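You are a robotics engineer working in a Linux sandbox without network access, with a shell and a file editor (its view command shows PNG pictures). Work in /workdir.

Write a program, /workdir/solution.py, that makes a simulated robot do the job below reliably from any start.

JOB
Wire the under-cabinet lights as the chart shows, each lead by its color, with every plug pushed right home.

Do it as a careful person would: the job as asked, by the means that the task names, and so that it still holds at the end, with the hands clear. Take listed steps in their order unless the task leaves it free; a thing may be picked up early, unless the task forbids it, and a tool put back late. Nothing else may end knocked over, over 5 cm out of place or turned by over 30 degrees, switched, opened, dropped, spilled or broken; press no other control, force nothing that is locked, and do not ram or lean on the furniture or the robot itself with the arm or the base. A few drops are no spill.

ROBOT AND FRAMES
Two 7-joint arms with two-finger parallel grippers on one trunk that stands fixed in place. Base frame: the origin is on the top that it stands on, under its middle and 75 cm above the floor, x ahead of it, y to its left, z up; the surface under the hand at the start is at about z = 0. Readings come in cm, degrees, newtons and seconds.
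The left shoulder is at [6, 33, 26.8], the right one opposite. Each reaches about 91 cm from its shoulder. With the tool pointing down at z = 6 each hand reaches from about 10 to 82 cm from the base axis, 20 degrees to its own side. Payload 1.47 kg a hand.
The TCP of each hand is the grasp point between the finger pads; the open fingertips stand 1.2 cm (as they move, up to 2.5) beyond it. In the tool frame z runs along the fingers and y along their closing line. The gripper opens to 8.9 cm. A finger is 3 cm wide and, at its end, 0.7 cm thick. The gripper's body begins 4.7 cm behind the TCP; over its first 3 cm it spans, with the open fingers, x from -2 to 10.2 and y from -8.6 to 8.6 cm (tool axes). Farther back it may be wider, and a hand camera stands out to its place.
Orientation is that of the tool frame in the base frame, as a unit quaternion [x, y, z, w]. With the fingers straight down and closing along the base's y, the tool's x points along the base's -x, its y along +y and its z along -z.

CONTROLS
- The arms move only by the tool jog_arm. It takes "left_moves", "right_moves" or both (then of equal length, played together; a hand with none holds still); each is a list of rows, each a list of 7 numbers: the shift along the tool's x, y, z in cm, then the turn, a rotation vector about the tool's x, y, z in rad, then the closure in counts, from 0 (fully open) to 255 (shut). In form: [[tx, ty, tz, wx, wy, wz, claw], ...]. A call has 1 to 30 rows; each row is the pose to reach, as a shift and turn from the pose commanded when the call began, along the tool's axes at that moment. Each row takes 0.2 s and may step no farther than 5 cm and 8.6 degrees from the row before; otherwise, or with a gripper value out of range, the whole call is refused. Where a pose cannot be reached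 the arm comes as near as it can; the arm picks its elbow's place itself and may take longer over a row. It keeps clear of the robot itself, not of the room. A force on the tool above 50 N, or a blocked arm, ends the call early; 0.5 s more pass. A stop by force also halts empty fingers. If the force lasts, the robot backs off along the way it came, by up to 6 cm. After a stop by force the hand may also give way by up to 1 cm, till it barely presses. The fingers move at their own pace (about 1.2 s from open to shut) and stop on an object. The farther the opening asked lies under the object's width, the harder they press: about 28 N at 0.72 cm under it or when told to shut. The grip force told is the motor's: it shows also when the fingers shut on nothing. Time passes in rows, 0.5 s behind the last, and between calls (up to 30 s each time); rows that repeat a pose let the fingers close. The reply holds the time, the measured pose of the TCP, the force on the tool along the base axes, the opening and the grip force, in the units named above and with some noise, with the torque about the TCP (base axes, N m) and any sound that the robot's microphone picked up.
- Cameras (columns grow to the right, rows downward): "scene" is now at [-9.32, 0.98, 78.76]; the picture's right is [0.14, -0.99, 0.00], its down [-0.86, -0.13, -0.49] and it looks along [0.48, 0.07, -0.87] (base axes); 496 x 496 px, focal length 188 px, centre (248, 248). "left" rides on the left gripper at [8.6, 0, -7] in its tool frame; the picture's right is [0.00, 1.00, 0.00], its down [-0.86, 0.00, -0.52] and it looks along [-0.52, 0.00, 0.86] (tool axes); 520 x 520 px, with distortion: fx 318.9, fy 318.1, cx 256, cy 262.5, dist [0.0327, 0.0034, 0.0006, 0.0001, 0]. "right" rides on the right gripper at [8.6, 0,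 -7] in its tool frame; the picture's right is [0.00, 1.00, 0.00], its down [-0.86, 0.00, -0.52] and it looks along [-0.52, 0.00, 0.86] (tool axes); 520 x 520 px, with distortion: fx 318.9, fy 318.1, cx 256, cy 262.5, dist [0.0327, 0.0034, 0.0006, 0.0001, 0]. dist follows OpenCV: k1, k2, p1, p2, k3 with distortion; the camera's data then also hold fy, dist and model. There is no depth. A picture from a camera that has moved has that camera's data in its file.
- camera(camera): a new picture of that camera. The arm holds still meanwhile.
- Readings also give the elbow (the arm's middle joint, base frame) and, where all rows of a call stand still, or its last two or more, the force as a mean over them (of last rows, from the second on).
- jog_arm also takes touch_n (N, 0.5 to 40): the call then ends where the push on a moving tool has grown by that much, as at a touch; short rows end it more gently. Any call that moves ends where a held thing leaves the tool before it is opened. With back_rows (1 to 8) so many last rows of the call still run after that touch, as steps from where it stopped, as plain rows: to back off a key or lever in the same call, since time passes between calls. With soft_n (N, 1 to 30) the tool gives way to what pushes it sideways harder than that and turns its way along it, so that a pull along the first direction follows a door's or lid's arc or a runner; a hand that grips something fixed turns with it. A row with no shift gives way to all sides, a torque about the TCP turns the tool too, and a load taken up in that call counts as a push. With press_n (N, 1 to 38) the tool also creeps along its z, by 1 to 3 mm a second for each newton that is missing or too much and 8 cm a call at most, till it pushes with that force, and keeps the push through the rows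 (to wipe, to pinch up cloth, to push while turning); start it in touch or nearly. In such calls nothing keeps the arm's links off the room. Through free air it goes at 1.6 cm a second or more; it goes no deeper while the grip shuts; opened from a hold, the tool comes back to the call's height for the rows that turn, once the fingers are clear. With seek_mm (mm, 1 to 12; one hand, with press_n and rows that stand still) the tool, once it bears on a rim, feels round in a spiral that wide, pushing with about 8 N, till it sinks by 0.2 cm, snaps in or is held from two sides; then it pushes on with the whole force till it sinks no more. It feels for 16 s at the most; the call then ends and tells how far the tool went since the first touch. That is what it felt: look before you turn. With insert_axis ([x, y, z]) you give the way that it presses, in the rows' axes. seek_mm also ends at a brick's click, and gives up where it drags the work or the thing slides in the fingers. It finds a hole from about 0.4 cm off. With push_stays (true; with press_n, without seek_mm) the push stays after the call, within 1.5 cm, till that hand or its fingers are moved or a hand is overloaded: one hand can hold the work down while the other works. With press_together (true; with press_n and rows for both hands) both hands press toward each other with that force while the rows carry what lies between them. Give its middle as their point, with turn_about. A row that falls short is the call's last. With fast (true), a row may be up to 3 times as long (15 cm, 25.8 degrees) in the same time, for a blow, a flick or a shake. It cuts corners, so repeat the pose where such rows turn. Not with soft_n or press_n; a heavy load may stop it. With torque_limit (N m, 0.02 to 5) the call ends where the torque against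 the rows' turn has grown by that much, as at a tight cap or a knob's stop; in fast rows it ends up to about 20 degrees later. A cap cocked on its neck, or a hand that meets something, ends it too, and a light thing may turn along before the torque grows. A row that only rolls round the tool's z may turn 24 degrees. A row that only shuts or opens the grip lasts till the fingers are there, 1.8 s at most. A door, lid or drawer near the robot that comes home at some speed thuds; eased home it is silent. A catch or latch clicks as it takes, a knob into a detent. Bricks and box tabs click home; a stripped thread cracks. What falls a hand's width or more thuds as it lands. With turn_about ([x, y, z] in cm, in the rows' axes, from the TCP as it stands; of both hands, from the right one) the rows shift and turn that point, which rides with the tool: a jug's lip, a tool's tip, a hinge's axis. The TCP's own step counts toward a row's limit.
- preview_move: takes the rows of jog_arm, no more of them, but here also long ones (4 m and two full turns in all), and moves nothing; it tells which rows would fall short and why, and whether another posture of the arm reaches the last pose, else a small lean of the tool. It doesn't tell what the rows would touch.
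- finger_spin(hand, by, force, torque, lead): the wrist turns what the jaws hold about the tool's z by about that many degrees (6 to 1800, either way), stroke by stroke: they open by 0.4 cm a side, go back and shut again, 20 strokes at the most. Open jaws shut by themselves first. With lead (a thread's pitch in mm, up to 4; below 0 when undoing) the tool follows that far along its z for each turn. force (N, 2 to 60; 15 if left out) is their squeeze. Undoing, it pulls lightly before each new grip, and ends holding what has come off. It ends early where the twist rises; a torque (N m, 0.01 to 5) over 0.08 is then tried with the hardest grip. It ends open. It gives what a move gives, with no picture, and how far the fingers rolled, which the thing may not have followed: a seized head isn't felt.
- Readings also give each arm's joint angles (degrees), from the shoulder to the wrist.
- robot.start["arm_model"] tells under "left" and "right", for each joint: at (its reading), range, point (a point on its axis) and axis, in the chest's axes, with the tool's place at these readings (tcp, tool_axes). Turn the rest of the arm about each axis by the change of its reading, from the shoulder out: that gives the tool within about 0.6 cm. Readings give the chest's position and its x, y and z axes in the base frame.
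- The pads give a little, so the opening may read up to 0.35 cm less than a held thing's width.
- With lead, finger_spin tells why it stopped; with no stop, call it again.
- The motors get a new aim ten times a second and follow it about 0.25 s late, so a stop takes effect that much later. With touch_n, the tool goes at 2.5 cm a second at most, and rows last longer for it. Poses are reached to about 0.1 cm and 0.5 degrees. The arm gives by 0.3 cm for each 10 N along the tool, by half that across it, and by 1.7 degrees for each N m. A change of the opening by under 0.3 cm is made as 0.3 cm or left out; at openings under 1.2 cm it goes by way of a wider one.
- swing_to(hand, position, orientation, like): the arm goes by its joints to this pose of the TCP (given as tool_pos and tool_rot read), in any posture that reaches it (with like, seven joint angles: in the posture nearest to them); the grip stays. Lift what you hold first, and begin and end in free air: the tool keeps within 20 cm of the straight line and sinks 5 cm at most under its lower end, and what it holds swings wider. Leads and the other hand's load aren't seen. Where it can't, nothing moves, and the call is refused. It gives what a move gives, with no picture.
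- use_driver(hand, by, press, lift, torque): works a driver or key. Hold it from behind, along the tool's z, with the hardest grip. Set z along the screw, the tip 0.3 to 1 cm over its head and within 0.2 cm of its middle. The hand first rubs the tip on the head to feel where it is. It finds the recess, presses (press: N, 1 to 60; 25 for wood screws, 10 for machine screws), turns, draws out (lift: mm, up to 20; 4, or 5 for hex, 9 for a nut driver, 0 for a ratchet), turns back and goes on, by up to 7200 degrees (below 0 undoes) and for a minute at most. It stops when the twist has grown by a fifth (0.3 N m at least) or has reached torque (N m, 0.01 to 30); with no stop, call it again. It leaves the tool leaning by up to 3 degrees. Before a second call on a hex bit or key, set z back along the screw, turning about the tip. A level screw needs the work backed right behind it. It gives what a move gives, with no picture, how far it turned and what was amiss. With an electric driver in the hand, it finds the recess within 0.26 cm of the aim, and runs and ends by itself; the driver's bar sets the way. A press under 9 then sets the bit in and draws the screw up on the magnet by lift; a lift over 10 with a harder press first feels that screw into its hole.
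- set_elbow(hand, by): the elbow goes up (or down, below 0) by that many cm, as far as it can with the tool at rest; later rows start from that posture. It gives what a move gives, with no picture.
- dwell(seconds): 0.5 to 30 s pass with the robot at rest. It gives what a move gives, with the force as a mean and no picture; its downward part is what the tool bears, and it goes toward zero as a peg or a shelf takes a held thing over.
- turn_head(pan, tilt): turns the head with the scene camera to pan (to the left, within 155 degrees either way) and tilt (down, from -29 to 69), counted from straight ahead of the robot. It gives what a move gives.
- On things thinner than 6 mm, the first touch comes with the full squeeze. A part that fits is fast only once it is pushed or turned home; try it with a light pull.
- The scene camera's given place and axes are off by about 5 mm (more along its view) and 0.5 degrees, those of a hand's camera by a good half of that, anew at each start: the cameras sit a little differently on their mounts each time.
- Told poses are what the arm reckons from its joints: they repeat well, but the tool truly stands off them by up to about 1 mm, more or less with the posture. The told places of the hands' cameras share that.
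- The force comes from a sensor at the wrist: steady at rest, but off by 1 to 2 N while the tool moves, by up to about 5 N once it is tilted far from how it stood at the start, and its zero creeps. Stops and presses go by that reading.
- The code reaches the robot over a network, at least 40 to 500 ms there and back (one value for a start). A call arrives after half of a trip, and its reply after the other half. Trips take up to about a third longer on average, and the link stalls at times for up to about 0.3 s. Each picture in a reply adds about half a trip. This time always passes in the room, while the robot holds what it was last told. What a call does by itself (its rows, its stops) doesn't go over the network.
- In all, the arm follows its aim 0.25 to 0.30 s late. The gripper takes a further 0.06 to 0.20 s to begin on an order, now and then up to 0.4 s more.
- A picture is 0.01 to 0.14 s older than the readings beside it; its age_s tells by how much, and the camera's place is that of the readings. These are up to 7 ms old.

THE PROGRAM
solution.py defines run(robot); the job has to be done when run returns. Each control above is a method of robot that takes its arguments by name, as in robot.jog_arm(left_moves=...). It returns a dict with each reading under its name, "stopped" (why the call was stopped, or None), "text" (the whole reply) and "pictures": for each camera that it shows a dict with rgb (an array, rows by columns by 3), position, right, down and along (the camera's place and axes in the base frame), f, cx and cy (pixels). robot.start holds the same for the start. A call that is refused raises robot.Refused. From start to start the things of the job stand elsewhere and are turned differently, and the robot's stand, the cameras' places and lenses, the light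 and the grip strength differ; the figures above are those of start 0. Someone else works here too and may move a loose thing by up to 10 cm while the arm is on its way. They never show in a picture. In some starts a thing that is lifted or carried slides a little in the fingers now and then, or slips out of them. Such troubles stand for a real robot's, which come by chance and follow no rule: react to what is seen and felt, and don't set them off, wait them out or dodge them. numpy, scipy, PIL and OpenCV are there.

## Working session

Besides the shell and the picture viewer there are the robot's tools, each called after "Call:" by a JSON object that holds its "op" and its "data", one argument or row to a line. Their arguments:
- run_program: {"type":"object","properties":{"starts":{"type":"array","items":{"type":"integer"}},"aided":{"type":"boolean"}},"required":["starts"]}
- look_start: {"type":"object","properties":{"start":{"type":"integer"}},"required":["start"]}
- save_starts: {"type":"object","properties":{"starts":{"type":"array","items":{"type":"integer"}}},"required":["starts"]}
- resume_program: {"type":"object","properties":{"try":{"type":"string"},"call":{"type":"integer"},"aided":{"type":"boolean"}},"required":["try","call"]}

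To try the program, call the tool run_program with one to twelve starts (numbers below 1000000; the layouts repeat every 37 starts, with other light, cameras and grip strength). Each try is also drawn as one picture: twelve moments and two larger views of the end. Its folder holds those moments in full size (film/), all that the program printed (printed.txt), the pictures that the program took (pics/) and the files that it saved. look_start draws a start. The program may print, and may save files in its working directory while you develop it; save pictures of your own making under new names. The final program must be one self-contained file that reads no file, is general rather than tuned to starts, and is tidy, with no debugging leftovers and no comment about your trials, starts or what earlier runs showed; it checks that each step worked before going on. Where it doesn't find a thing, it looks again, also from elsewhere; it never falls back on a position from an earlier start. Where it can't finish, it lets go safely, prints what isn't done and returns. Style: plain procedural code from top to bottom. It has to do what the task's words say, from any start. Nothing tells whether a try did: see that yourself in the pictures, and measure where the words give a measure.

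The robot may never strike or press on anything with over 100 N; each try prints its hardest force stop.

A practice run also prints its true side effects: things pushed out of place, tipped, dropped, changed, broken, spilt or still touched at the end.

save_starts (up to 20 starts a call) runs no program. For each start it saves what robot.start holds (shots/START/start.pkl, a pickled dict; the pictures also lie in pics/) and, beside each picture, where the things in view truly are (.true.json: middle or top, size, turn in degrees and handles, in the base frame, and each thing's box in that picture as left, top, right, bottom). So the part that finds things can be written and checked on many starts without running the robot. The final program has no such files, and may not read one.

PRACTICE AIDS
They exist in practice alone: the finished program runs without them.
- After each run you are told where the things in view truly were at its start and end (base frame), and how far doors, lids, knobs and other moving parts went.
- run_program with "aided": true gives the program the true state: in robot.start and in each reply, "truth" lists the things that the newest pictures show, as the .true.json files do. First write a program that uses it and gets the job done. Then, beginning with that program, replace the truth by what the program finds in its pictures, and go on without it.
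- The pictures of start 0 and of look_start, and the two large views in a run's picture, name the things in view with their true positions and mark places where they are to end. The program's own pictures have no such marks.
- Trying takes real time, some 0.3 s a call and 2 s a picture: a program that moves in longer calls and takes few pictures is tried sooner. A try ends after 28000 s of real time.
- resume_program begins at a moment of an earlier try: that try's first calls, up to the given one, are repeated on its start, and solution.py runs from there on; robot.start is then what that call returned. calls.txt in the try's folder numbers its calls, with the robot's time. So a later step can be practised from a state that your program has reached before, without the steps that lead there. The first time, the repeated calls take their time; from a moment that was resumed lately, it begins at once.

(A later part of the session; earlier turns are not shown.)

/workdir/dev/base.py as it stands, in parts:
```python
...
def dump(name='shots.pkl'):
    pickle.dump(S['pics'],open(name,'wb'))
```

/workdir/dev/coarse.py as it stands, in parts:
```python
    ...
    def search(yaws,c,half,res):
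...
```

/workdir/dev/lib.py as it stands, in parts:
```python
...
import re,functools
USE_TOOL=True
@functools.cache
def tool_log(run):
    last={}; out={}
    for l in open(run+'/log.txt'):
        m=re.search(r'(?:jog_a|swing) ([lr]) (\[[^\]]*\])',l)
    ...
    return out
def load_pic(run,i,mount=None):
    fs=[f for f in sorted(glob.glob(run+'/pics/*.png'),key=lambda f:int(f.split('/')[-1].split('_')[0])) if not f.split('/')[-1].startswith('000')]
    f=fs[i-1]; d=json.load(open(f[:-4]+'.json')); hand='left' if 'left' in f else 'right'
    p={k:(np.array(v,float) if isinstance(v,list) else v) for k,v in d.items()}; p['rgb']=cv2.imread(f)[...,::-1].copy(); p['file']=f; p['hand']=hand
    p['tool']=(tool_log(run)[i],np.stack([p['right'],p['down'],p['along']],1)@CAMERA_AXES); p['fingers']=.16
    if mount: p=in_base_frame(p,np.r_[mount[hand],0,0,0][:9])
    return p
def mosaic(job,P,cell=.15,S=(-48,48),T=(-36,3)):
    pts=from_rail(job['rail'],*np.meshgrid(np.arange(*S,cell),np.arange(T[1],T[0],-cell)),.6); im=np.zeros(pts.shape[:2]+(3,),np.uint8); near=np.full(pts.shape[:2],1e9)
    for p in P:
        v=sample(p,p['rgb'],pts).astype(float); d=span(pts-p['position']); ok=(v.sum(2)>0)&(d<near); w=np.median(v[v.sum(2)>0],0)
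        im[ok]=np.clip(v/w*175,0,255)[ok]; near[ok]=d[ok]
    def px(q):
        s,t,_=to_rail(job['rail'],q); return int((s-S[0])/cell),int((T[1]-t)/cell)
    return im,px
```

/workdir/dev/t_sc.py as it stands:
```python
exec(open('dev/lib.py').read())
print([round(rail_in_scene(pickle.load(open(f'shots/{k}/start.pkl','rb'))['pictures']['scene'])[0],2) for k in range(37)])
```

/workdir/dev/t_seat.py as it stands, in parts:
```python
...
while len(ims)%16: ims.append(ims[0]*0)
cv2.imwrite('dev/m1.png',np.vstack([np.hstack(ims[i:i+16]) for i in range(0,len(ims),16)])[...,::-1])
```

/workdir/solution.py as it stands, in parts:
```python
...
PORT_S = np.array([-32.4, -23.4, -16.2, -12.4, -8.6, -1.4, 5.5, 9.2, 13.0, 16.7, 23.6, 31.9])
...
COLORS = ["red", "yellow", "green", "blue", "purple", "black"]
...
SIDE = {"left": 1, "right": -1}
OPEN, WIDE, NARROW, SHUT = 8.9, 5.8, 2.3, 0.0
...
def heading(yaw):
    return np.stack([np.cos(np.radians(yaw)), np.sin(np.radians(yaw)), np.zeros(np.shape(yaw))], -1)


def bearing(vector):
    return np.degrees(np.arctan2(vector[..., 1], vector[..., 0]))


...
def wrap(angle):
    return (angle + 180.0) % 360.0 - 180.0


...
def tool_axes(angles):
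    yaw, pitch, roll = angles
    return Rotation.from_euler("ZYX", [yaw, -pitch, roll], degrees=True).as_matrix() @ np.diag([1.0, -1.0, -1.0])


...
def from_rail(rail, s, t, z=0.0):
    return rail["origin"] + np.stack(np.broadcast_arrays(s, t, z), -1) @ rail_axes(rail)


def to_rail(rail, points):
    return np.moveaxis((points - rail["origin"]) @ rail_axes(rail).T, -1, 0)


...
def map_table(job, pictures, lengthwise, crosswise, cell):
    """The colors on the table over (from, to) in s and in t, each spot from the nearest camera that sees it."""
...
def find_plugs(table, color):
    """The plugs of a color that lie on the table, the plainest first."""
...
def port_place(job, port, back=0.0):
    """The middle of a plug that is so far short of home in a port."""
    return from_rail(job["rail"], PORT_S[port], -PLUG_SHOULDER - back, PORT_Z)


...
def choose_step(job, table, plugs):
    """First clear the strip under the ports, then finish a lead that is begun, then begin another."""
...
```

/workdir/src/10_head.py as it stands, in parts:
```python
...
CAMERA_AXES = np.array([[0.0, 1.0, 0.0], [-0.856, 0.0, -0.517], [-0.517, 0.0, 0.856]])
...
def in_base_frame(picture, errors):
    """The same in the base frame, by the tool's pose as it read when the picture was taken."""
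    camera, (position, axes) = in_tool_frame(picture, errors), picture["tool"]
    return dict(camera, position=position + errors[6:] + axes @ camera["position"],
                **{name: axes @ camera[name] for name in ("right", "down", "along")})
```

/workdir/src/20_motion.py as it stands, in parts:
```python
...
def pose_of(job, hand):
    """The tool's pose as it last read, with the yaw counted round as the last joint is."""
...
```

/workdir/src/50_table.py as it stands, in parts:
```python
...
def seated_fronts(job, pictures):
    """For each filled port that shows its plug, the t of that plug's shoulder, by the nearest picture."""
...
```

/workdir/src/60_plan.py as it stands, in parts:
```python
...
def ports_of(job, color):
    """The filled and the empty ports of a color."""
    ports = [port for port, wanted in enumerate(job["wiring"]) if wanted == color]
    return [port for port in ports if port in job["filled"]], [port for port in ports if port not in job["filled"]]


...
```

```bash
cd /workdir; cat > dev/debug.py <<'E'


# ======================= development only: logging
import pickle
_L = []; _S = []; _N = {'pic': 0, 'call': 0}; _P = {}
def _log(*a):
    _L.append(' '.join(str(x) for x in a))
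def _r(x, n=2): return np.round(np.asarray(x, float), n).tolist()
class _Robot:
    def __init__(self, robot): self.r = robot; self.start = robot.start; self.Refused = robot.Refused
    def __getattr__(self, name):
        def call(**k):
            _N['call'] += 1
            try: r = getattr(self.r, name)(**k)
            except self.Refused as e:
                _log('  REFUSED', _N['call'], name, e); raise
            if name == 'camera':
                _N['pic'] += 1; _N['truth'] = r.get('truth'); _log('      #', _N['call'], 'picture', _N['pic'], k['camera'])
                if k['camera'] in SIDE: _P[_N['pic']] = r[k['camera'] + '_tool_pos'], r[k['camera'] + '_tool_rot']
            elif 'left_tool_pos' in r:
                for h in SIDE:
                    if h + '_moves' in k or k.get('hand') == h:
                        _log('      #', _N['call'], r['clock'], name[:5], h[0], _r(r[h + '_tool_pos']), 'F', r[h + '_wrist_force'], 'w', r[h + '_grip_width'], 'J', [round(j) for j in r[h + '_joint angles']],
                             {a: b for a, b in k.items() if a in ('touch_n', 'press_n')} or '', (r['stopped'] or '')[:110], [l for l in r['text'].split('\n') if l.startswith('heard') or 'short' in l] or '')
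                for l in r['text'].split('\n'):
                    if l.startswith('heard') and 'press_n' not in k: _log('  HEARD', l[7:], _N['call'])
                if r['stopped'] and 'press_n' not in k and k.get('touch_n', 99) > 5: _log('  STOP', _N['call'], r['stopped'][17:60] if 'as much as' not in r['stopped'] else 'touch')
            return r
        return call
def _wrap(name, before=None, after=None):
    f = globals()[name]
    def g(*a, **k):
        if before: before(*a, **k)
        r = f(*a, **k)
        if after: after(r, *a, **k)
        return r
    globals()[name] = g
def _state(job): return {k: (set(v) if isinstance(v, set) else list(v) if isinstance(v, list) else dict(v) if isinstance(v, dict) else v) for k, v in job.items() if k not in ('robot', 'reading', 'charts')}
def _step(job, step):
    _N['job'] = job; _S.append(('step', _N['pic'], None, step))
    _log('STEP', _N['call'], 'p%d' % _N['pic'], COLORS[step['plug']['color']], step['kind'], step['hand'][0], _r(step['position'][:2], 0), round(step['yaw']), '->', step['port'] if 'port' in step else _r(step['place'][:2], 0), *(['land', _r(step['landing'][:2], 0)] if 'landing' in step else []))
def _truth(color, near):
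    T = [t for t in _N.get('truth') or [] if t['name'] == COLORS[color] + ' plug' and np.linalg.norm(t['centre'] - near) < 4]
    return min(T, key=lambda t: np.linalg.norm(t['centre'] - near), default=None)
def _closer(r, job, step):
    _S.append(('closer', _N['pic'], _state(job), step, r, _N.get('truth')))
    if r is None: _log('  closer NONE', job['reading']['stopped'] or '')
def _held(r, pictures, errors, expected):
    job = _N['job']; step = job['tried'][-1]; p, an = pose_of(job, step['hand']); t = _truth(step['plug']['color'], p)
    _S.append(('held', _N['pic'], errors, expected, r, (p, an), t))
    _log('  held', _r(r[0][::2] - expected[::2], 1), round(r[1]), *(['true', _r((tool_axes(an).T @ (t['centre'] - p) - expected)[::2], 1), t['tilt'] - 90] if t else []))
def _pressed(r, job, hand, *a, **k):
    _log('  press', 'OK' if r else 'FAILED', *([] if r else [_r(to_rail(job['rail'], pose_of(job, hand)[0])), job['reading'][hand + '_grip_width']]))
def _surveyed(r, job, *a):
    _S.append(('survey', _N['pic'], _state(job), r[1], _N.get('truth'), _N['pic'] - _N['pic0']))
    last = job['tried'][-1] if job['tried'] else {}
    if 'landing' in last:
        for p in r[1]:
            if p['color'] == last['plug']['color']: _log('  landed', _r(p['position'][:2] - last['landing'][:2], 0), round(wrap(p['yaw'] - bearing(last['landing'] - port_place(job, last['port'])))))
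    if _N['filled'] - job['filled']: _log('  GONE', _N['filled'] - job['filled'])
    if len(r[1]) + len(job['filled']) != 12: _log('  MISSING', _N['pic'])
_wrap('do_step', _step); _wrap('look_closer', None, _closer); _wrap('plug_in_hand', None, _held); _wrap('press', None, _pressed)
_wrap('survey', lambda job: _N.update(pic0=_N['pic'], filled=set(job['filled'])), _surveyed)
_wrap('take', None, lambda r, job, hand, grip: _log('  take', round(grip['height'], 2), job['reading'][hand + '_grip_width'], '' if r else 'FAILED'))
_wrap('take_seated', None, lambda r, job, hand, port: _log('  seated', port, job['reading'][hand + '_grip_width'], '' if r else 'FAILED'))
_wrap('lay_out', None, lambda r, *a: r or _log('  lay_out FAILED'))
_wrap('seated_fronts', None, lambda r, job, pictures: _N.update(fronts=r))
_wrap('proud_plugs', None, lambda r, job: (_S.append(('proud', _N['pic'], _state(job), _N['fronts'])), _log('STEP', _N['call'], 'p%d' % _N['pic'], 'check', r, [round(float(_N['fronts'].get(p, -9)), 2) for p in range(12)])))
_wrap('fit_rail', None, lambda r, *a: _log('RAIL', _r(r[0]['origin']), _r(r[0]['yaw']), {h: _r(m, 3) for h, m in r[1].items()}, r[2]))
_run = run
def run(robot):
    try: _run(_Robot(robot))
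    finally:
        open('log.txt', 'w').write('\n'.join(_L) + '\n'); pickle.dump(_S, open('states.pkl', 'wb')); pickle.dump(_P, open('tools.pkl', 'wb'))
        print('steps', sum(l.startswith('STEP') for l in _L), 'none', sum('NONE' in l for l in _L), 'failed', sum('FAILED' in l for l in _L))
E
cat > dev/sl.sh <<'E'
#!/bin/bash
# short log: one line per step
for r in "$@"; do echo -n "== $r"
grep -v '^      #' $r/log.txt | grep -v '^RAIL' | awk '/^STEP/{printf "\n%s",$0; next} {printf " |%s",$0}' | sed 's/  */ /g; s/STEP //; s/, /,/g; s/\.0\([],]\)/\1/g; s/-0\([],]\)/0\1/g; s/| take/|T/; s/ *| press OK/ OK/; s/| held/|H/g'; echo; done
E
python3 - <<'E'
p='/workdir/dev/lib.py'; s=open(p).read()
a=s.index('USE_TOOL'); b=s.index('def load_pic')
s=s[:a]+'''@functools.cache
def tool_log(run): return pickle.load(open(run+'/tools.pkl','rb'))
def states(run,kind=None): return [e for e in pickle.load(open(run+'/states.pkl','rb')) if kind in (None,e[0])]
'''+s[b:]
s=s.replace("p['tool']=(tool_log(run)[i],np.stack([p['right'],p['down'],p['along']],1)@CAMERA_AXES)","p['tool']=(np.array(tool_log(run)[i][0]),Rotation.from_quat(tool_log(run)[i][1]).as_matrix())")
open(p,'w').write(s)
E
cat > dev/seq.py <<'E'
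exec(open('dev/lib.py').read())
run=glob.glob('runs/'+sys.argv[1])[0]; S=states(run); a,b=(int(x) for x in sys.argv[2:4]) if len(sys.argv)>2 else (0,999)
ims=[]
for k,e in enumerate(S):
    if e[0]!='survey' or not a<=e[1]<=b: continue
    job=e[2]; im,px=mosaic(job,[load_pic(run,e[1]-i,job['errors']) for i in range(e[5])],cell=.17,S=(-52,52),T=(-38,3))
    for p in e[3]: cv2.circle(im,px(p['position']+3*heading(p['yaw'])),2,(255,255,255),-1)
    nxt=[x for x in S[k+1:k+2] if x[0]=='step']; txt=str(e[1])
    if nxt:
        st=nxt[0][3]; g=from_rail(job['rail'],PORT_S[st['port']],-1) if 'port' in st else st['place']
        cv2.arrowedLine(im,px(st['position']),px(g),(0,255,255),1,tipLength=.05); txt+=f" {COLORS[st['plug']['color']]} {st['kind']} {st['hand']}"
        if 'landing' in st: cv2.circle(im,px(st['landing']),7,(255,0,255),1)
    cv2.putText(im,txt,(4,im.shape[0]-6),0,.55,(0,0,0),2); ims.append(im)
ims=ims[:21]
while len(ims)%3: ims.append(ims[0]*0)
cv2.imwrite('dev/m1.png',np.vstack([np.hstack(ims[i:i+3]) for i in range(0,len(ims),3)])[...,::-1])
E
cat > dev/first.py <<'E'
exec(open('dev/lib.py').read())
ims=[]; k=int(sys.argv[1])
for run in sys.argv[2:]:
    e=states(run,'survey')[k]; job=e[2]
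    im,px=mosaic(job,[load_pic(run,e[1]-i,job['errors']) for i in range(e[5])],cell=.17,S=(-52,52),T=(-34,3)); cv2.putText(im,run[5:]+' y%.0f'%job['rail']['origin'][1],(4,im.shape[0]-6),0,.55,(0,0,0),2); ims.append(im)
while len(ims)%3: ims.append(ims[0]*0)
cv2.imwrite('dev/m1.png',np.vstack([np.hstack(ims[i:i+3]) for i in range(0,len(ims),3)])[...,::-1])
E
cat > dev/t_plan.py <<'E'
exec(open('dev/lib.py').read())
import re
def tool_log(run):
    last={}; out={}
    for l in open(run+'/log.txt'):
        m=re.search(r'(?:jog_a|swing) ([lr]) (\[[^\]]*\])',l)
        if m: last[m[1]]=np.array(eval(m[2]))
        m=re.search(r'picture (\d+) (\w+)',l)
        if m and m[2][0] in last: out[int(m[1])]=(last[m[2][0]],[1,0,0,0])
    return out
CAL=pickle.load(open('dev/cal010.pkl','rb'))
for run in sorted(CAL):
  for k in (0,8):
    rail,errors=CAL[run]; e=states(run,'survey')[k]; old=e[2]
    job={'rail':rail,'errors':errors,'filled':set(old['filled']),'tried':[],'wiring':[[c for c in range(6) if p in old['ports'][c]][0] for p in range(12)]}
    P=[load_pic(run,e[1]-i) for i in range(2)]; t0=time.time()
    fr=seated_fronts(job,P); table=map_table(job,P,(-55,55),(-40,6),.1); plugs=[plug for color in range(len(COLORS)) for plug in find_plugs(table, color)[:len(ports_of(job, color)[1])]]
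    t1=time.time(); st=choose_step(job,table,plugs)
    print(run[5:],k,len(fr),len(job['filled']),len(plugs),round(t1-t0,1),round(time.time()-t1,1),st and (COLORS[st['plug']['color']],st['kind'],st['hand'],st['position'].round(),st.get('port'),st.get('landing'),st['place'].round(),round(st['cost'],1)))
E
python3 dev/t_plan.py 2>&1 | sed 's/array//g; s/  */ /g'; cat src/*.py dev/debug.py > solution.py
```

```text
010_start0 0 0 0 12 0.9 0.7 ('blue', 'ends', 'right', ([41., -8., 1.]), None, None, ([ 23., -13., 1.]), np.float64(-2.3))
010_start0 8 3 3 9 0.8 0.8 ('blue', 'cord', 'left', ([38., 26., 1.]), None, None, ([28., 45., 1.]), np.float64(-1.8))
010_start13 0 0 0 12 0.9 0.4 ('blue', 'ends', 'left', ([41., 8., 1.]), None, None, ([32., 16., 1.]), np.float64(-2.6))
010_start13 8 3 3 9 0.8 0.4 ('yellow', 'side', 'left', ([ 38., -11., 1.]), 2, None, ([ 32., -12., 1.]), 0.7)
010_start16 0 0 0 12 1.0 0.8 ('blue', 'ends', 'left', ([39., 30., 1.]), None, None, ([32., 28., 1.]), np.float64(-2.9))
010_start16 8 3 3 9 0.9 0.5 ('purple', 'seated', 'left', ([ 40., -21., 4.]), 9, ([28.139, 13.01 , 0.6 ]), ([ 27., -30., 1.]), np.float64(7.7))
010_start25 0 0 0 12 1.0 0.4 ('purple', 'ends', 'right', ([ 40., -36., 1.]), None, None, ([ 32., -39., 1.]), np.float64(-2.8))
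010_start25 8 5 5 7 0.8 0.4 ('black', 'side', 'left', ([23., -9., 1.]), None, None, ([ 27., -14., 1.]), np.float64(2.3))
010_start3 0 0 0 12 0.9 0.7 ('purple', 'side', 'right', ([ 37., -29., 1.]), 11, ([26.482, -2.898, 0.6 ]), ([ 32., -39., 1.]), np.float64(12.5))
010_start3 8 5 5 7 0.8 0.6 ('red', 'side', 'left', ([ 27., -23., 1.]), None, None, ([ 27., -12., 1.]), np.float64(2.8))
010_start31 0 0 0 12 1.0 1.1 ('purple', 'ends', 'right', ([ 39., -27., 1.]), None, None, ([ 32., -28., 1.]), np.float64(14.4))
010_start31 8 3 3 8 0.9 0.8 ('yellow', 'cord', 'right', ([22., -6., 1.]), None, None, ([33., -3., 1.]), np.float64(4.3))
010_start8 0 0 0 12 1.1 1.0 ('purple', 'side', 'right', ([ 35., -45., 1.]), 9, ([26.482, 2.276, 0.6 ]), ([ 31., -43., 1.]), np.float64(12.7))
010_start8 8 4 4 7 1.0 0.4 ('blue', 'side', 'right', ([ 32., -29., 1.]), None, None, ([ 32., -39., 1.]), np.float64(2.1))
010_start9 0 0 0 12 1.1 0.6 ('blue', 'ends', 'left', ([39., 45., 1.]), None, None, ([32., 45., 1.]), np.float64(-2.9))
010_start9 8 4 4 8 0.9 0.4 ('green', 'side', 'right', ([30., 31., 1.]), None, None, ([32., 25., 1.]), np.float64(2.5))
```

Call:
{"op": "run_program", "data": {
  "starts": [0,8,13,16],
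  "aided": true
}}

```text
start 0: the program crashed; ended at 11 s after 4 calls; force stops 0; side effects: none; picture: runs/011_start0/film.png
truly, at the start (base frame, cm): black lead middle [24.6, 24.9, 0.2]; black plug middle [29.8, 45.3, 0.6], turned -12.0 degrees; yellow lead middle [20.8, 2.5, 0.3]; red lead middle [32.0, 12.5, 0.2]; red plug middle [30.8, 33.4, 0.6], turned -4.0 degrees; red plug middle [29.9, -7.9, 0.6], turned 158.0 degrees; green lead middle [30.0, -1.1, 0.3]; green plug middle [39.0, 17.3, 0.6], turned -43.0 degrees; green plug middle [27.4, -21.7, 0.6], turned 180.0 degrees; blue lead middle [40.2, 12.9, 0.2]; blue plug middle [39.2, 33.9, 0.6], turned 3.0 degrees; blue plug middle [40.6, -8.2, 0.6], turned -178.0 degrees; purple lead middle [38.3, -2.2, 0.3]; purple plug middle [41.8, 18.4, 0.6], turned -1.0 degrees; purple plug middle [33.0, -22.5, 0.6], turned 170.0 degrees; wiring chart middle [64.0, 4.5, 13.3], turned -89.0 degrees
truly, at the end (base frame, cm): black lead middle [24.6, 24.9, 0.2]; yellow lead middle [20.8, 2.5, 0.3]; yellow plug middle [16.3, -18.1, 0.6], turned 168.0 degrees; red lead middle [32.0, 12.5, 0.2]; green lead middle [30.0, -1.1, 0.3]; green plug middle [39.0, 17.3, 0.6], turned -43.0 degrees; green plug middle [27.4, -21.7, 0.6], turned 180.0 degrees; blue lead middle [40.2, 12.9, 0.2]; blue plug middle [40.6, -8.2, 0.6], turned -178.0 degrees; purple lead middle [38.3, -2.2, 0.3]; purple plug middle [41.8, 18.4, 0.6], turned -1.0 degrees; purple plug middle [33.0, -22.5, 0.6], turned 170.0 degrees; wiring chart middle [64.0, 4.5, 13.3], turned -89.0 degrees
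steps 0 none 0 failed 0
Traceback (most recent call last):
  File "solution.py", line 1138, in run
    try: _run(_Robot(robot))
         ~~~~^^^^^^^^^^^^^^^
  File "solution.py", line 1053, in run
    if not find_rail(job):
           ~~~~~~~~~^^^^^
  File "solution.py", line 961, in find_rail
    if score > 0.45 and study_rail(job):
                        ~~~~~~~~~~^^^^^
  File "solution.py", line 942, in study_rail
    views[hand].append(look(job, hand))
                       ~~~~^^^^^^^^^^^
  File "solution.py", line 246, in look
    reply = job["robot"].camera(camera=hand)
  File "solution.py", line 1085, in call
    if k['camera'] in SIDE: _P[_N['pic']] = r[k['camera'] + '_tool_pos'], r[k['camera'] + '_tool_rot']
                                            ~^^^^^^^^^^^^^^^^^^^^^^^^^^^
KeyError: 'left_tool_pos'

start 8: the program crashed; ended at 9 s after 3 calls; force stops 0; side effects: none; picture: runs/011_start8/film.png
truly, at the start (base frame, cm): black lead middle [17.5, -12.9, 0.2]; black plug middle [18.9, 8.1, 0.6], turned -4.0 degrees; black plug middle [16.1, -33.9, 0.6], turned 176.0 degrees; yellow lead middle [24.7, -27.4, 0.2]; yellow plug middle [24.5, -6.3, 0.6], turned 0.0 degrees; yellow plug middle [24.9, -48.5, 0.6], turned -180.0 degrees; red lead middle [35.1, -3.2, 0.3]; red plug middle [30.4, 17.4, 0.6], turned 13.0 degrees; red plug middle [40.4, -23.6, 0.6], turned -170.0 degrees; green lead middle [35.7, -32.0, 0.2]; green plug middle [30.0, -11.6, 0.6], turned 15.0 degrees; green plug middle [41.1, -52.3, 0.6], turned -166.0 degrees; blue lead middle [36.2, -8.0, 0.3]; blue plug middle [40.2, 12.6, 0.6], turned -9.0 degrees; blue plug middle [33.5, -28.8, 0.6], turned 174.0 degrees; purple lead middle [36.9, -24.9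, 0.3]
truly, at the end (base frame, cm): black lead middle [17.5, -12.9, 0.2]; black plug middle [18.9, 8.1, 0.6], turned -4.0 degrees; black plug middle [16.1, -33.9, 0.6], turned 176.0 degrees; yellow lead middle [24.7, -27.4, 0.2]; yellow plug middle [24.5, -6.3, 0.6], turned 0.0 degrees; yellow plug middle [24.9, -48.5, 0.6], turned -180.0 degrees; red lead middle [35.1, -3.2, 0.3]; red plug middle [30.4, 17.4, 0.6], turned 13.0 degrees; green lead middle [35.7, -32.0, 0.2]; green plug middle [30.0, -11.6, 0.6], turned 15.0 degrees; green plug middle [41.1, -52.3, 0.6], turned -166.0 degrees; blue lead middle [36.2, -8.0, 0.3]; blue plug middle [40.2, 12.6, 0.6], turned -9.0 degrees; blue plug middle [33.5, -28.8, 0.6], turned 174.0 degrees; purple lead middle [36.9, -24.9, 0.3]; purple plug middle [41.1, -4.3, 0.6], turned -19.0 degrees
steps 0 none 0 failed 0
Traceback (most recent call last):
  File "solution.py", line 1138, in run
    try: _run(_Robot(robot))
         ~~~~^^^^^^^^^^^^^^^
  File "solution.py", line 1053, in run
    if not find_rail(job):
           ~~~~~~~~~^^^^^
  File "solution.py", line 961, in find_rail
    if score > 0.45 and study_rail(job):
                        ~~~~~~~~~~^^^^^
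  File "solution.py", line 942, in study_rail
    views[hand].append(look(job, hand))
                       ~~~~^^^^^^^^^^^
  File "solution.py", line 246, in look
    reply = job["robot"].camera(camera=hand)
  File "solution.py", line 1085, in call
    if k['camera'] in SIDE: _P[_N['pic']] = r[k['camera'] + '_tool_pos'], r[k['camera'] + '_tool_rot']
                                            ~^^^^^^^^^^^^^^^^^^^^^^^^^^^
KeyError: 'left_tool_pos'

start 13: the program crashed; ended at 9 s after 4 calls; force stops 0; side effects: none; picture: runs/011_start13/film.png
truly, at the start (base frame, cm): black lead middle [17.1, -17.1, 0.2]; black plug middle [15.1, 3.8, 0.6], turned 6.0 degrees; yellow lead middle [35.6, -29.9, 0.4]; yellow plug middle [41.4, -9.8, 0.7], turned -21.0 degrees; red lead middle [27.8, -10.8, 0.2]; red plug middle [28.8, 10.3, 0.6], turned -3.0 degrees; green lead middle [31.7, -19.1, 0.2]; green plug middle [31.0, 1.9, 0.6], turned 2.0 degrees; blue lead middle [40.3, -13.4, 0.3]; blue plug middle [40.8, 7.6, 0.6], turned 0.0 degrees; blue plug middle [40.4, -34.4, 0.6], turned 178.0 degrees; purple lead middle [39.2, -24.1, 0.3]; purple plug middle [39.7, -3.1, 0.6], turned -1.0 degrees; purple plug middle [38.5, -45.1, 0.6], turned 178.0 degrees; wiring chart middle [62.2, -18.6, 13.3], turned -92.0 degrees
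truly, at the end (base frame, cm): black lead middle [17.1, -17.1, 0.2]; black plug middle [15.1, 3.8, 0.6], turned 6.0 degrees; black plug middle [19.2, -38.1, 0.6], turned -175.0 degrees; yellow lead middle [35.6, -29.9, 0.4]; yellow plug middle [30.6, -50.4, 0.6], turned 166.0 degrees; red lead middle [27.8, -10.8, 0.2]; red plug middle [28.8, 10.3, 0.6], turned -3.0 degrees; red plug middle [26.7, -31.8, 0.6], turned 177.0 degrees; green lead middle [31.7, -19.1, 0.2]; green plug middle [31.0, 1.9, 0.6], turned 2.0 degrees; green plug middle [31.9, -40.2, 0.6], turned 178.0 degrees; blue lead middle [40.3, -13.4, 0.3]; blue plug middle [40.8, 7.6, 0.6], turned 0.0 degrees; blue plug middle [40.4, -34.4, 0.6], turned 178.0 degrees; purple lead middle [39.2, -24.1, 0.3]; purple plug middle [39.7, -3.1, 0.6], turned -1.0 degrees
steps 0 none 0 failed 0
Traceback (most recent call last):
  File "solution.py", line 1138, in run
    try: _run(_Robot(robot))
         ~~~~^^^^^^^^^^^^^^^
  File "solution.py", line 1053, in run
    if not find_rail(job):
           ~~~~~~~~~^^^^^
  File "solution.py", line 961, in find_rail
    if score > 0.45 and study_rail(job):
                        ~~~~~~~~~~^^^^^
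  File "solution.py", line 942, in study_rail
    views[hand].append(look(job, hand))
                       ~~~~^^^^^^^^^^^
  File "solution.py", line 246, in look
    reply = job["robot"].camera(camera=hand)
  File "solution.py", line 1085, in call
    if k['camera'] in SIDE: _P[_N['pic']] = r[k['camera'] + '_tool_pos'], r[k['camera'] + '_tool_rot']
                                            ~^^^^^^^^^^^^^^^^^^^^^^^^^^^
KeyError: 'left_tool_pos'

start 16: the program crashed; ended at 11 s after 4 calls; force stops 0; side effects: none; picture: runs/011_start16/film.png
truly, at the start (base frame, cm): black lead middle [18.2, 4.8, 0.2]; black plug middle [20.1, 25.7, 0.6], turned -5.0 degrees; yellow lead middle [22.8, -11.0, 0.2]; yellow plug middle [25.0, 9.9, 0.6], turned -6.0 degrees; yellow plug middle [20.6, -32.0, 0.6], turned 174.0 degrees; red lead middle [27.1, 2.3, 0.2]; red plug middle [26.3, 23.4, 0.6], turned 2.0 degrees; green lead middle [41.1, -1.7, 0.2]; green plug middle [41.6, 19.4, 0.6], turned -1.0 degrees; green plug middle [40.6, -22.8, 0.6], turned 179.0 degrees; blue lead middle [39.0, 8.7, 0.3]; blue plug middle [38.4, 29.7, 0.6], turned 1.0 degrees; blue plug middle [41.6, -12.2, 0.7], turned -168.0 degrees; purple lead middle [38.6, -11.0, 0.2]; purple plug middle [39.5, 10.0, 0.6], turned -1.0 degrees; purple plug middle [37.6, -32.1, 0.6], turned 178.0 degrees
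truly, at the end (base frame, cm): black lead middle [18.2, 4.8, 0.2]; black plug middle [20.1, 25.7, 0.6], turned -5.0 degrees; black plug middle [16.3, -16.2, 0.6], turned 175.0 degrees; yellow lead middle [22.8, -11.0, 0.2]; yellow plug middle [20.6, -32.0, 0.6], turned 174.0 degrees; red lead middle [27.1, 2.3, 0.2]; red plug middle [27.9, -18.7, 0.6], turned -178.0 degrees; green lead middle [41.1, -1.7, 0.2]; green plug middle [41.6, 19.4, 0.6], turned -1.0 degrees; blue lead middle [39.0, 8.7, 0.3]; purple lead middle [38.6, -11.0, 0.2]; purple plug middle [39.5, 10.0, 0.6], turned -1.0 degrees; purple plug middle [37.6, -32.1, 0.6], turned 178.0 degrees; wiring chart middle [64.0, -2.1, 13.3], turned -91.0 degrees
steps 0 none 0 failed 0
Traceback (most recent call last):
  File "solution.py", line 1138, in run
    try: _run(_Robot(robot))
         ~~~~^^^^^^^^^^^^^^^
  File "solution.py", line 1053, in run
    if not find_rail(job):
           ~~~~~~~~~^^^^^
  File "solution.py", line 961, in find_rail
    if score > 0.45 and study_rail(job):
                        ~~~~~~~~~~^^^^^
  File "solution.py", line 942, in study_rail
    views[hand].append(look(job, hand))
                       ~~~~^^^^^^^^^^^
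  File "solution.py", line 246, in look
    reply = job["robot"].camera(camera=hand)
  File "solution.py", line 1085, in call
    if k['camera'] in SIDE: _P[_N['pic']] = r[k['camera'] + '_tool_pos'], r[k['camera'] + '_tool_rot']
                                            ~^^^^^^^^^^^^^^^^^^^^^^^^^^^
KeyError: 'left_tool_pos'
```

```bash
cd /workdir; python3 - <<'E'
p='src/20_motion.py'; s=open(p).read()
s=s.replace('''    reply = job["robot"].camera(camera=hand)
    tool = np.array(reply[hand + "_tool_pos"]), Rotation.from_quat(reply[hand + "_tool_rot"]).as_matrix()
    picture = dict(reply["pictures"][hand], tool=tool, fingers=0.16 if job["opening"][hand] == OPEN else 0.09)
    return in_base_frame(picture, job["errors"][hand])''','''    picture, reading = job["robot"].camera(camera=hand)["pictures"][hand], job["reading"]
    tool = np.array(reading[hand + "_tool_pos"]), Rotation.from_quat(reading[hand + "_tool_rot"]).as_matrix()
    return in_base_frame(dict(picture, tool=tool, fingers=0.16 if job["opening"][hand] == OPEN else 0.09), job["errors"][hand])''')
open(p,'w').write(s)
p='dev/debug.py'; s=open(p).read()
s=s.replace("_P[_N['pic']] = r[k['camera'] + '_tool_pos'], r[k['camera'] + '_tool_rot']","_P[_N['pic']] = _N['r'][k['camera'] + '_tool_pos'], _N['r'][k['camera'] + '_tool_rot']")
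s=s.replace("            elif 'left_tool_pos' in r:\n","            elif 'left_tool_pos' in r:\n                _N['r'] = r\n")
open(p,'w').write(s)
E
cat src/*.py dev/debug.py > solution.py; python3 -m pyflakes solution.py 2>&1 | head; rm -rf runs/011_*
```

```text
python3.13: No module named pyflakes
```

Call:
{"op": "run_program", "data": {
  "starts": [0],
  "aided": true
}}

```text
start 0: the program ran to its end; ended at 1371 s after 551 calls; force stops 0; side effects: none; picture: runs/012_start0/film.png
truly, at the start (base frame, cm): black lead middle [24.6, 24.9, 0.2]; black plug middle [29.8, 45.3, 0.6], turned -12.0 degrees; yellow lead middle [20.8, 2.5, 0.3]; red lead middle [32.0, 12.5, 0.2]; red plug middle [30.8, 33.4, 0.6], turned -4.0 degrees; red plug middle [29.9, -7.9, 0.6], turned 158.0 degrees; green lead middle [30.0, -1.1, 0.3]; green plug middle [39.0, 17.3, 0.6], turned -43.0 degrees; green plug middle [27.4, -21.7, 0.6], turned 180.0 degrees; blue lead middle [40.2, 12.9, 0.2]; blue plug middle [39.2, 33.9, 0.6], turned 3.0 degrees; blue plug middle [40.6, -8.2, 0.6], turned -178.0 degrees; purple lead middle [38.3, -2.2, 0.3]; purple plug middle [41.8, 18.4, 0.6], turned -1.0 degrees; purple plug middle [33.0, -22.5, 0.6], turned 170.0 degrees; wiring chart middle [64.0, 4.5, 13.3], turned -89.0 degrees
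truly, at the end (base frame, cm): black lead middle [30.4, 24.2, 1.9]; black plug middle [41.1, 18.5, 4.2], turned -90.0 degrees; yellow lead middle [30.8, 30.7, 3.0]; yellow plug middle [41.2, 22.3, 4.2], turned 89.0 degrees; red lead middle [30.8, 7.4, 2.7]; red plug middle [41.2, 14.7, 4.2], turned -90.0 degrees; red plug middle [41.2, 0.6, 4.2], turned -90.0 degrees; green lead middle [30.5, 2.7, 1.8]; green plug middle [41.2, 7.5, 4.2], turned -90.0 degrees; green plug middle [41.2, -3.1, 4.2], turned -89.0 degrees; blue lead middle [30.8, -10.8, 2.5]; blue plug middle [41.2, -6.9, 4.3], turned 91.0 degrees; blue plug middle [41.1, -17.5, 4.3], turned 90.0 degrees; purple lead middle [30.7, -19.2, 2.0]; purple plug middle [41.2, -10.6, 4.2], turned -90.0 degrees; purple plug middle [41.1, -25.8, 4.1], turned -90.0 degrees
All twelve plugs are home as the chart shows.
steps 25 none 0 failed 5
```

```bash
cd /workdir; bash dev/sl.sh runs/012_start0; python3 dev/seq.py 012_start0
```

```text
== runs/012_start0
32 p14 blue ends r [41,-8] 0 -> [23,-13] |T 2.68 4.48 
48 p17 purple side r [33,-22] -98 -> 11 land [26,7] |T 2.55 1.24 |H [0.1,0.1] 0 true [0.2,0] 1 OK | landed [2,1] -24
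72 p22 purple side r [28,8] 90 -> 9 |T 2.63 1.24 |H [0,0] 0 true [0,0] 0 OK | MISSING 27
93 p27 green side r [38,17] 49 -> 5 land [32,-27] |T 2.6 1.24 |H [-0.1,0] 0 true [0,0] 0 OK | landed [0,1] 41
117 p32 green side r [31,-26] -64 -> [32,-19] |T 2.93 1.2 
133 p35 green side r [32,-19] -56 -> 7 |T 2.58 1.24 |H [0,0] 0 true [0.1,0] 0 | press FAILED [9.29,-2.26,6.17] 1.24 |H [-0.1,0] 0 true [-0.1,0] 0 OK
162 p42 red side l [30,-7] -105 -> [24,-7] |T 2.63 1.24 
178 p45 black side l [30,45] 79 -> 1 land [30,-5] |T 2.58 1.24 |H [-0.1,-0.1] 0 true [-0.2,0] 0 OK | landed [-2,0] 28
202 p50 black side l [28,-4] -80 -> [32,2] |T 3.01 1.2 
218 p53 black side l [33,1] -71 -> 3 |T 2.66 1.24 |H [-0.1,-0.1] 0 true [-0.1,-0.1] -2 OK
239 p58 blue cord r [22,-13] 17 -> [35,-19] |T 2.67 0.24 
255 p61 red side l [31,33] 92 -> 4 land [30,49] |T 2.61 1.24 |H [0,0] 0 true [0,0] 0 OK | landed [-1,-2] -35
279 p66 red side l [29,46] 73 -> 6 |T 2.63 1.24 |H [-0.1,0] 0 true [0,0] 0 OK
300 p71 blue side l [30,-21] -166 -> 10 land [26,15] |T 3.17 1.16 | STOP 309 touch | lay_out FAILED | HEARD pop,thud 314 | landed [15,-6] -34 | landed [-3,-32] 61 | GONE {9}
317 p74 blue cord r [29,-17] 358 -> [34,-20] |T 2.57 0.24 
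334 p77 purple side r [33,-8] 8 -> 9 |T 2.59 1.24 |H [0,0] 0 true [0,0] 0 OK
355 p82 blue side r [30,-20] 176 -> 10 land [26,15] |T 2.59 1.24 |H [0,0] 0 true [0,0] 0 | press FAILED [23.56,-2.32,6.23] 1.2 |H [-0.1,0] 0 true [-0.1,0] 0 OK | landed [0,2] -18
387 p89 blue side r [26,16] 96 -> 8 |T 2.61 1.24 |H [-0.1,0] 0 true [0,0] -1 OK
408 p94 yellow side r [23,24] 81 -> [21,17] |T 2.92 1.24 
424 p97 yellow side r [22,17] 83 -> 2 land [21,-8] |T 2.61 1.24 |H [0,0] 0 true [0.1,0] 0 OK | landed [2,-5] 16
448 p102 yellow side l [24,-12] -107 -> [20,-8] |T 2.89 1.24 
464 p105 yellow side l [21,-8] -108 -> [20,-4] |T 2.59 1.2 
481 p108 yellow side l [20,-4] -92 -> 0 |T 2.58 1.24 |H [-0.1,0] 0 true [-0.1,0] 0 OK
515 p117 check [1,11] [0.14,-9,0.14,0.05,0.13,0.13,0.11,0.09,0.12,0.13,0.06,-0.24] | seated 1 1.24 | press FAILED [-23.44,-2.18,6] 1.24 | seated 11 1.24 | press FAILED [31.95,-1.74,6.12] 1.24
550 p123 check [1] [0.14,-9,0.13,0.07,0.11,0.1,0.1,0.07,0.11,0.1,0.08,0.04]
```

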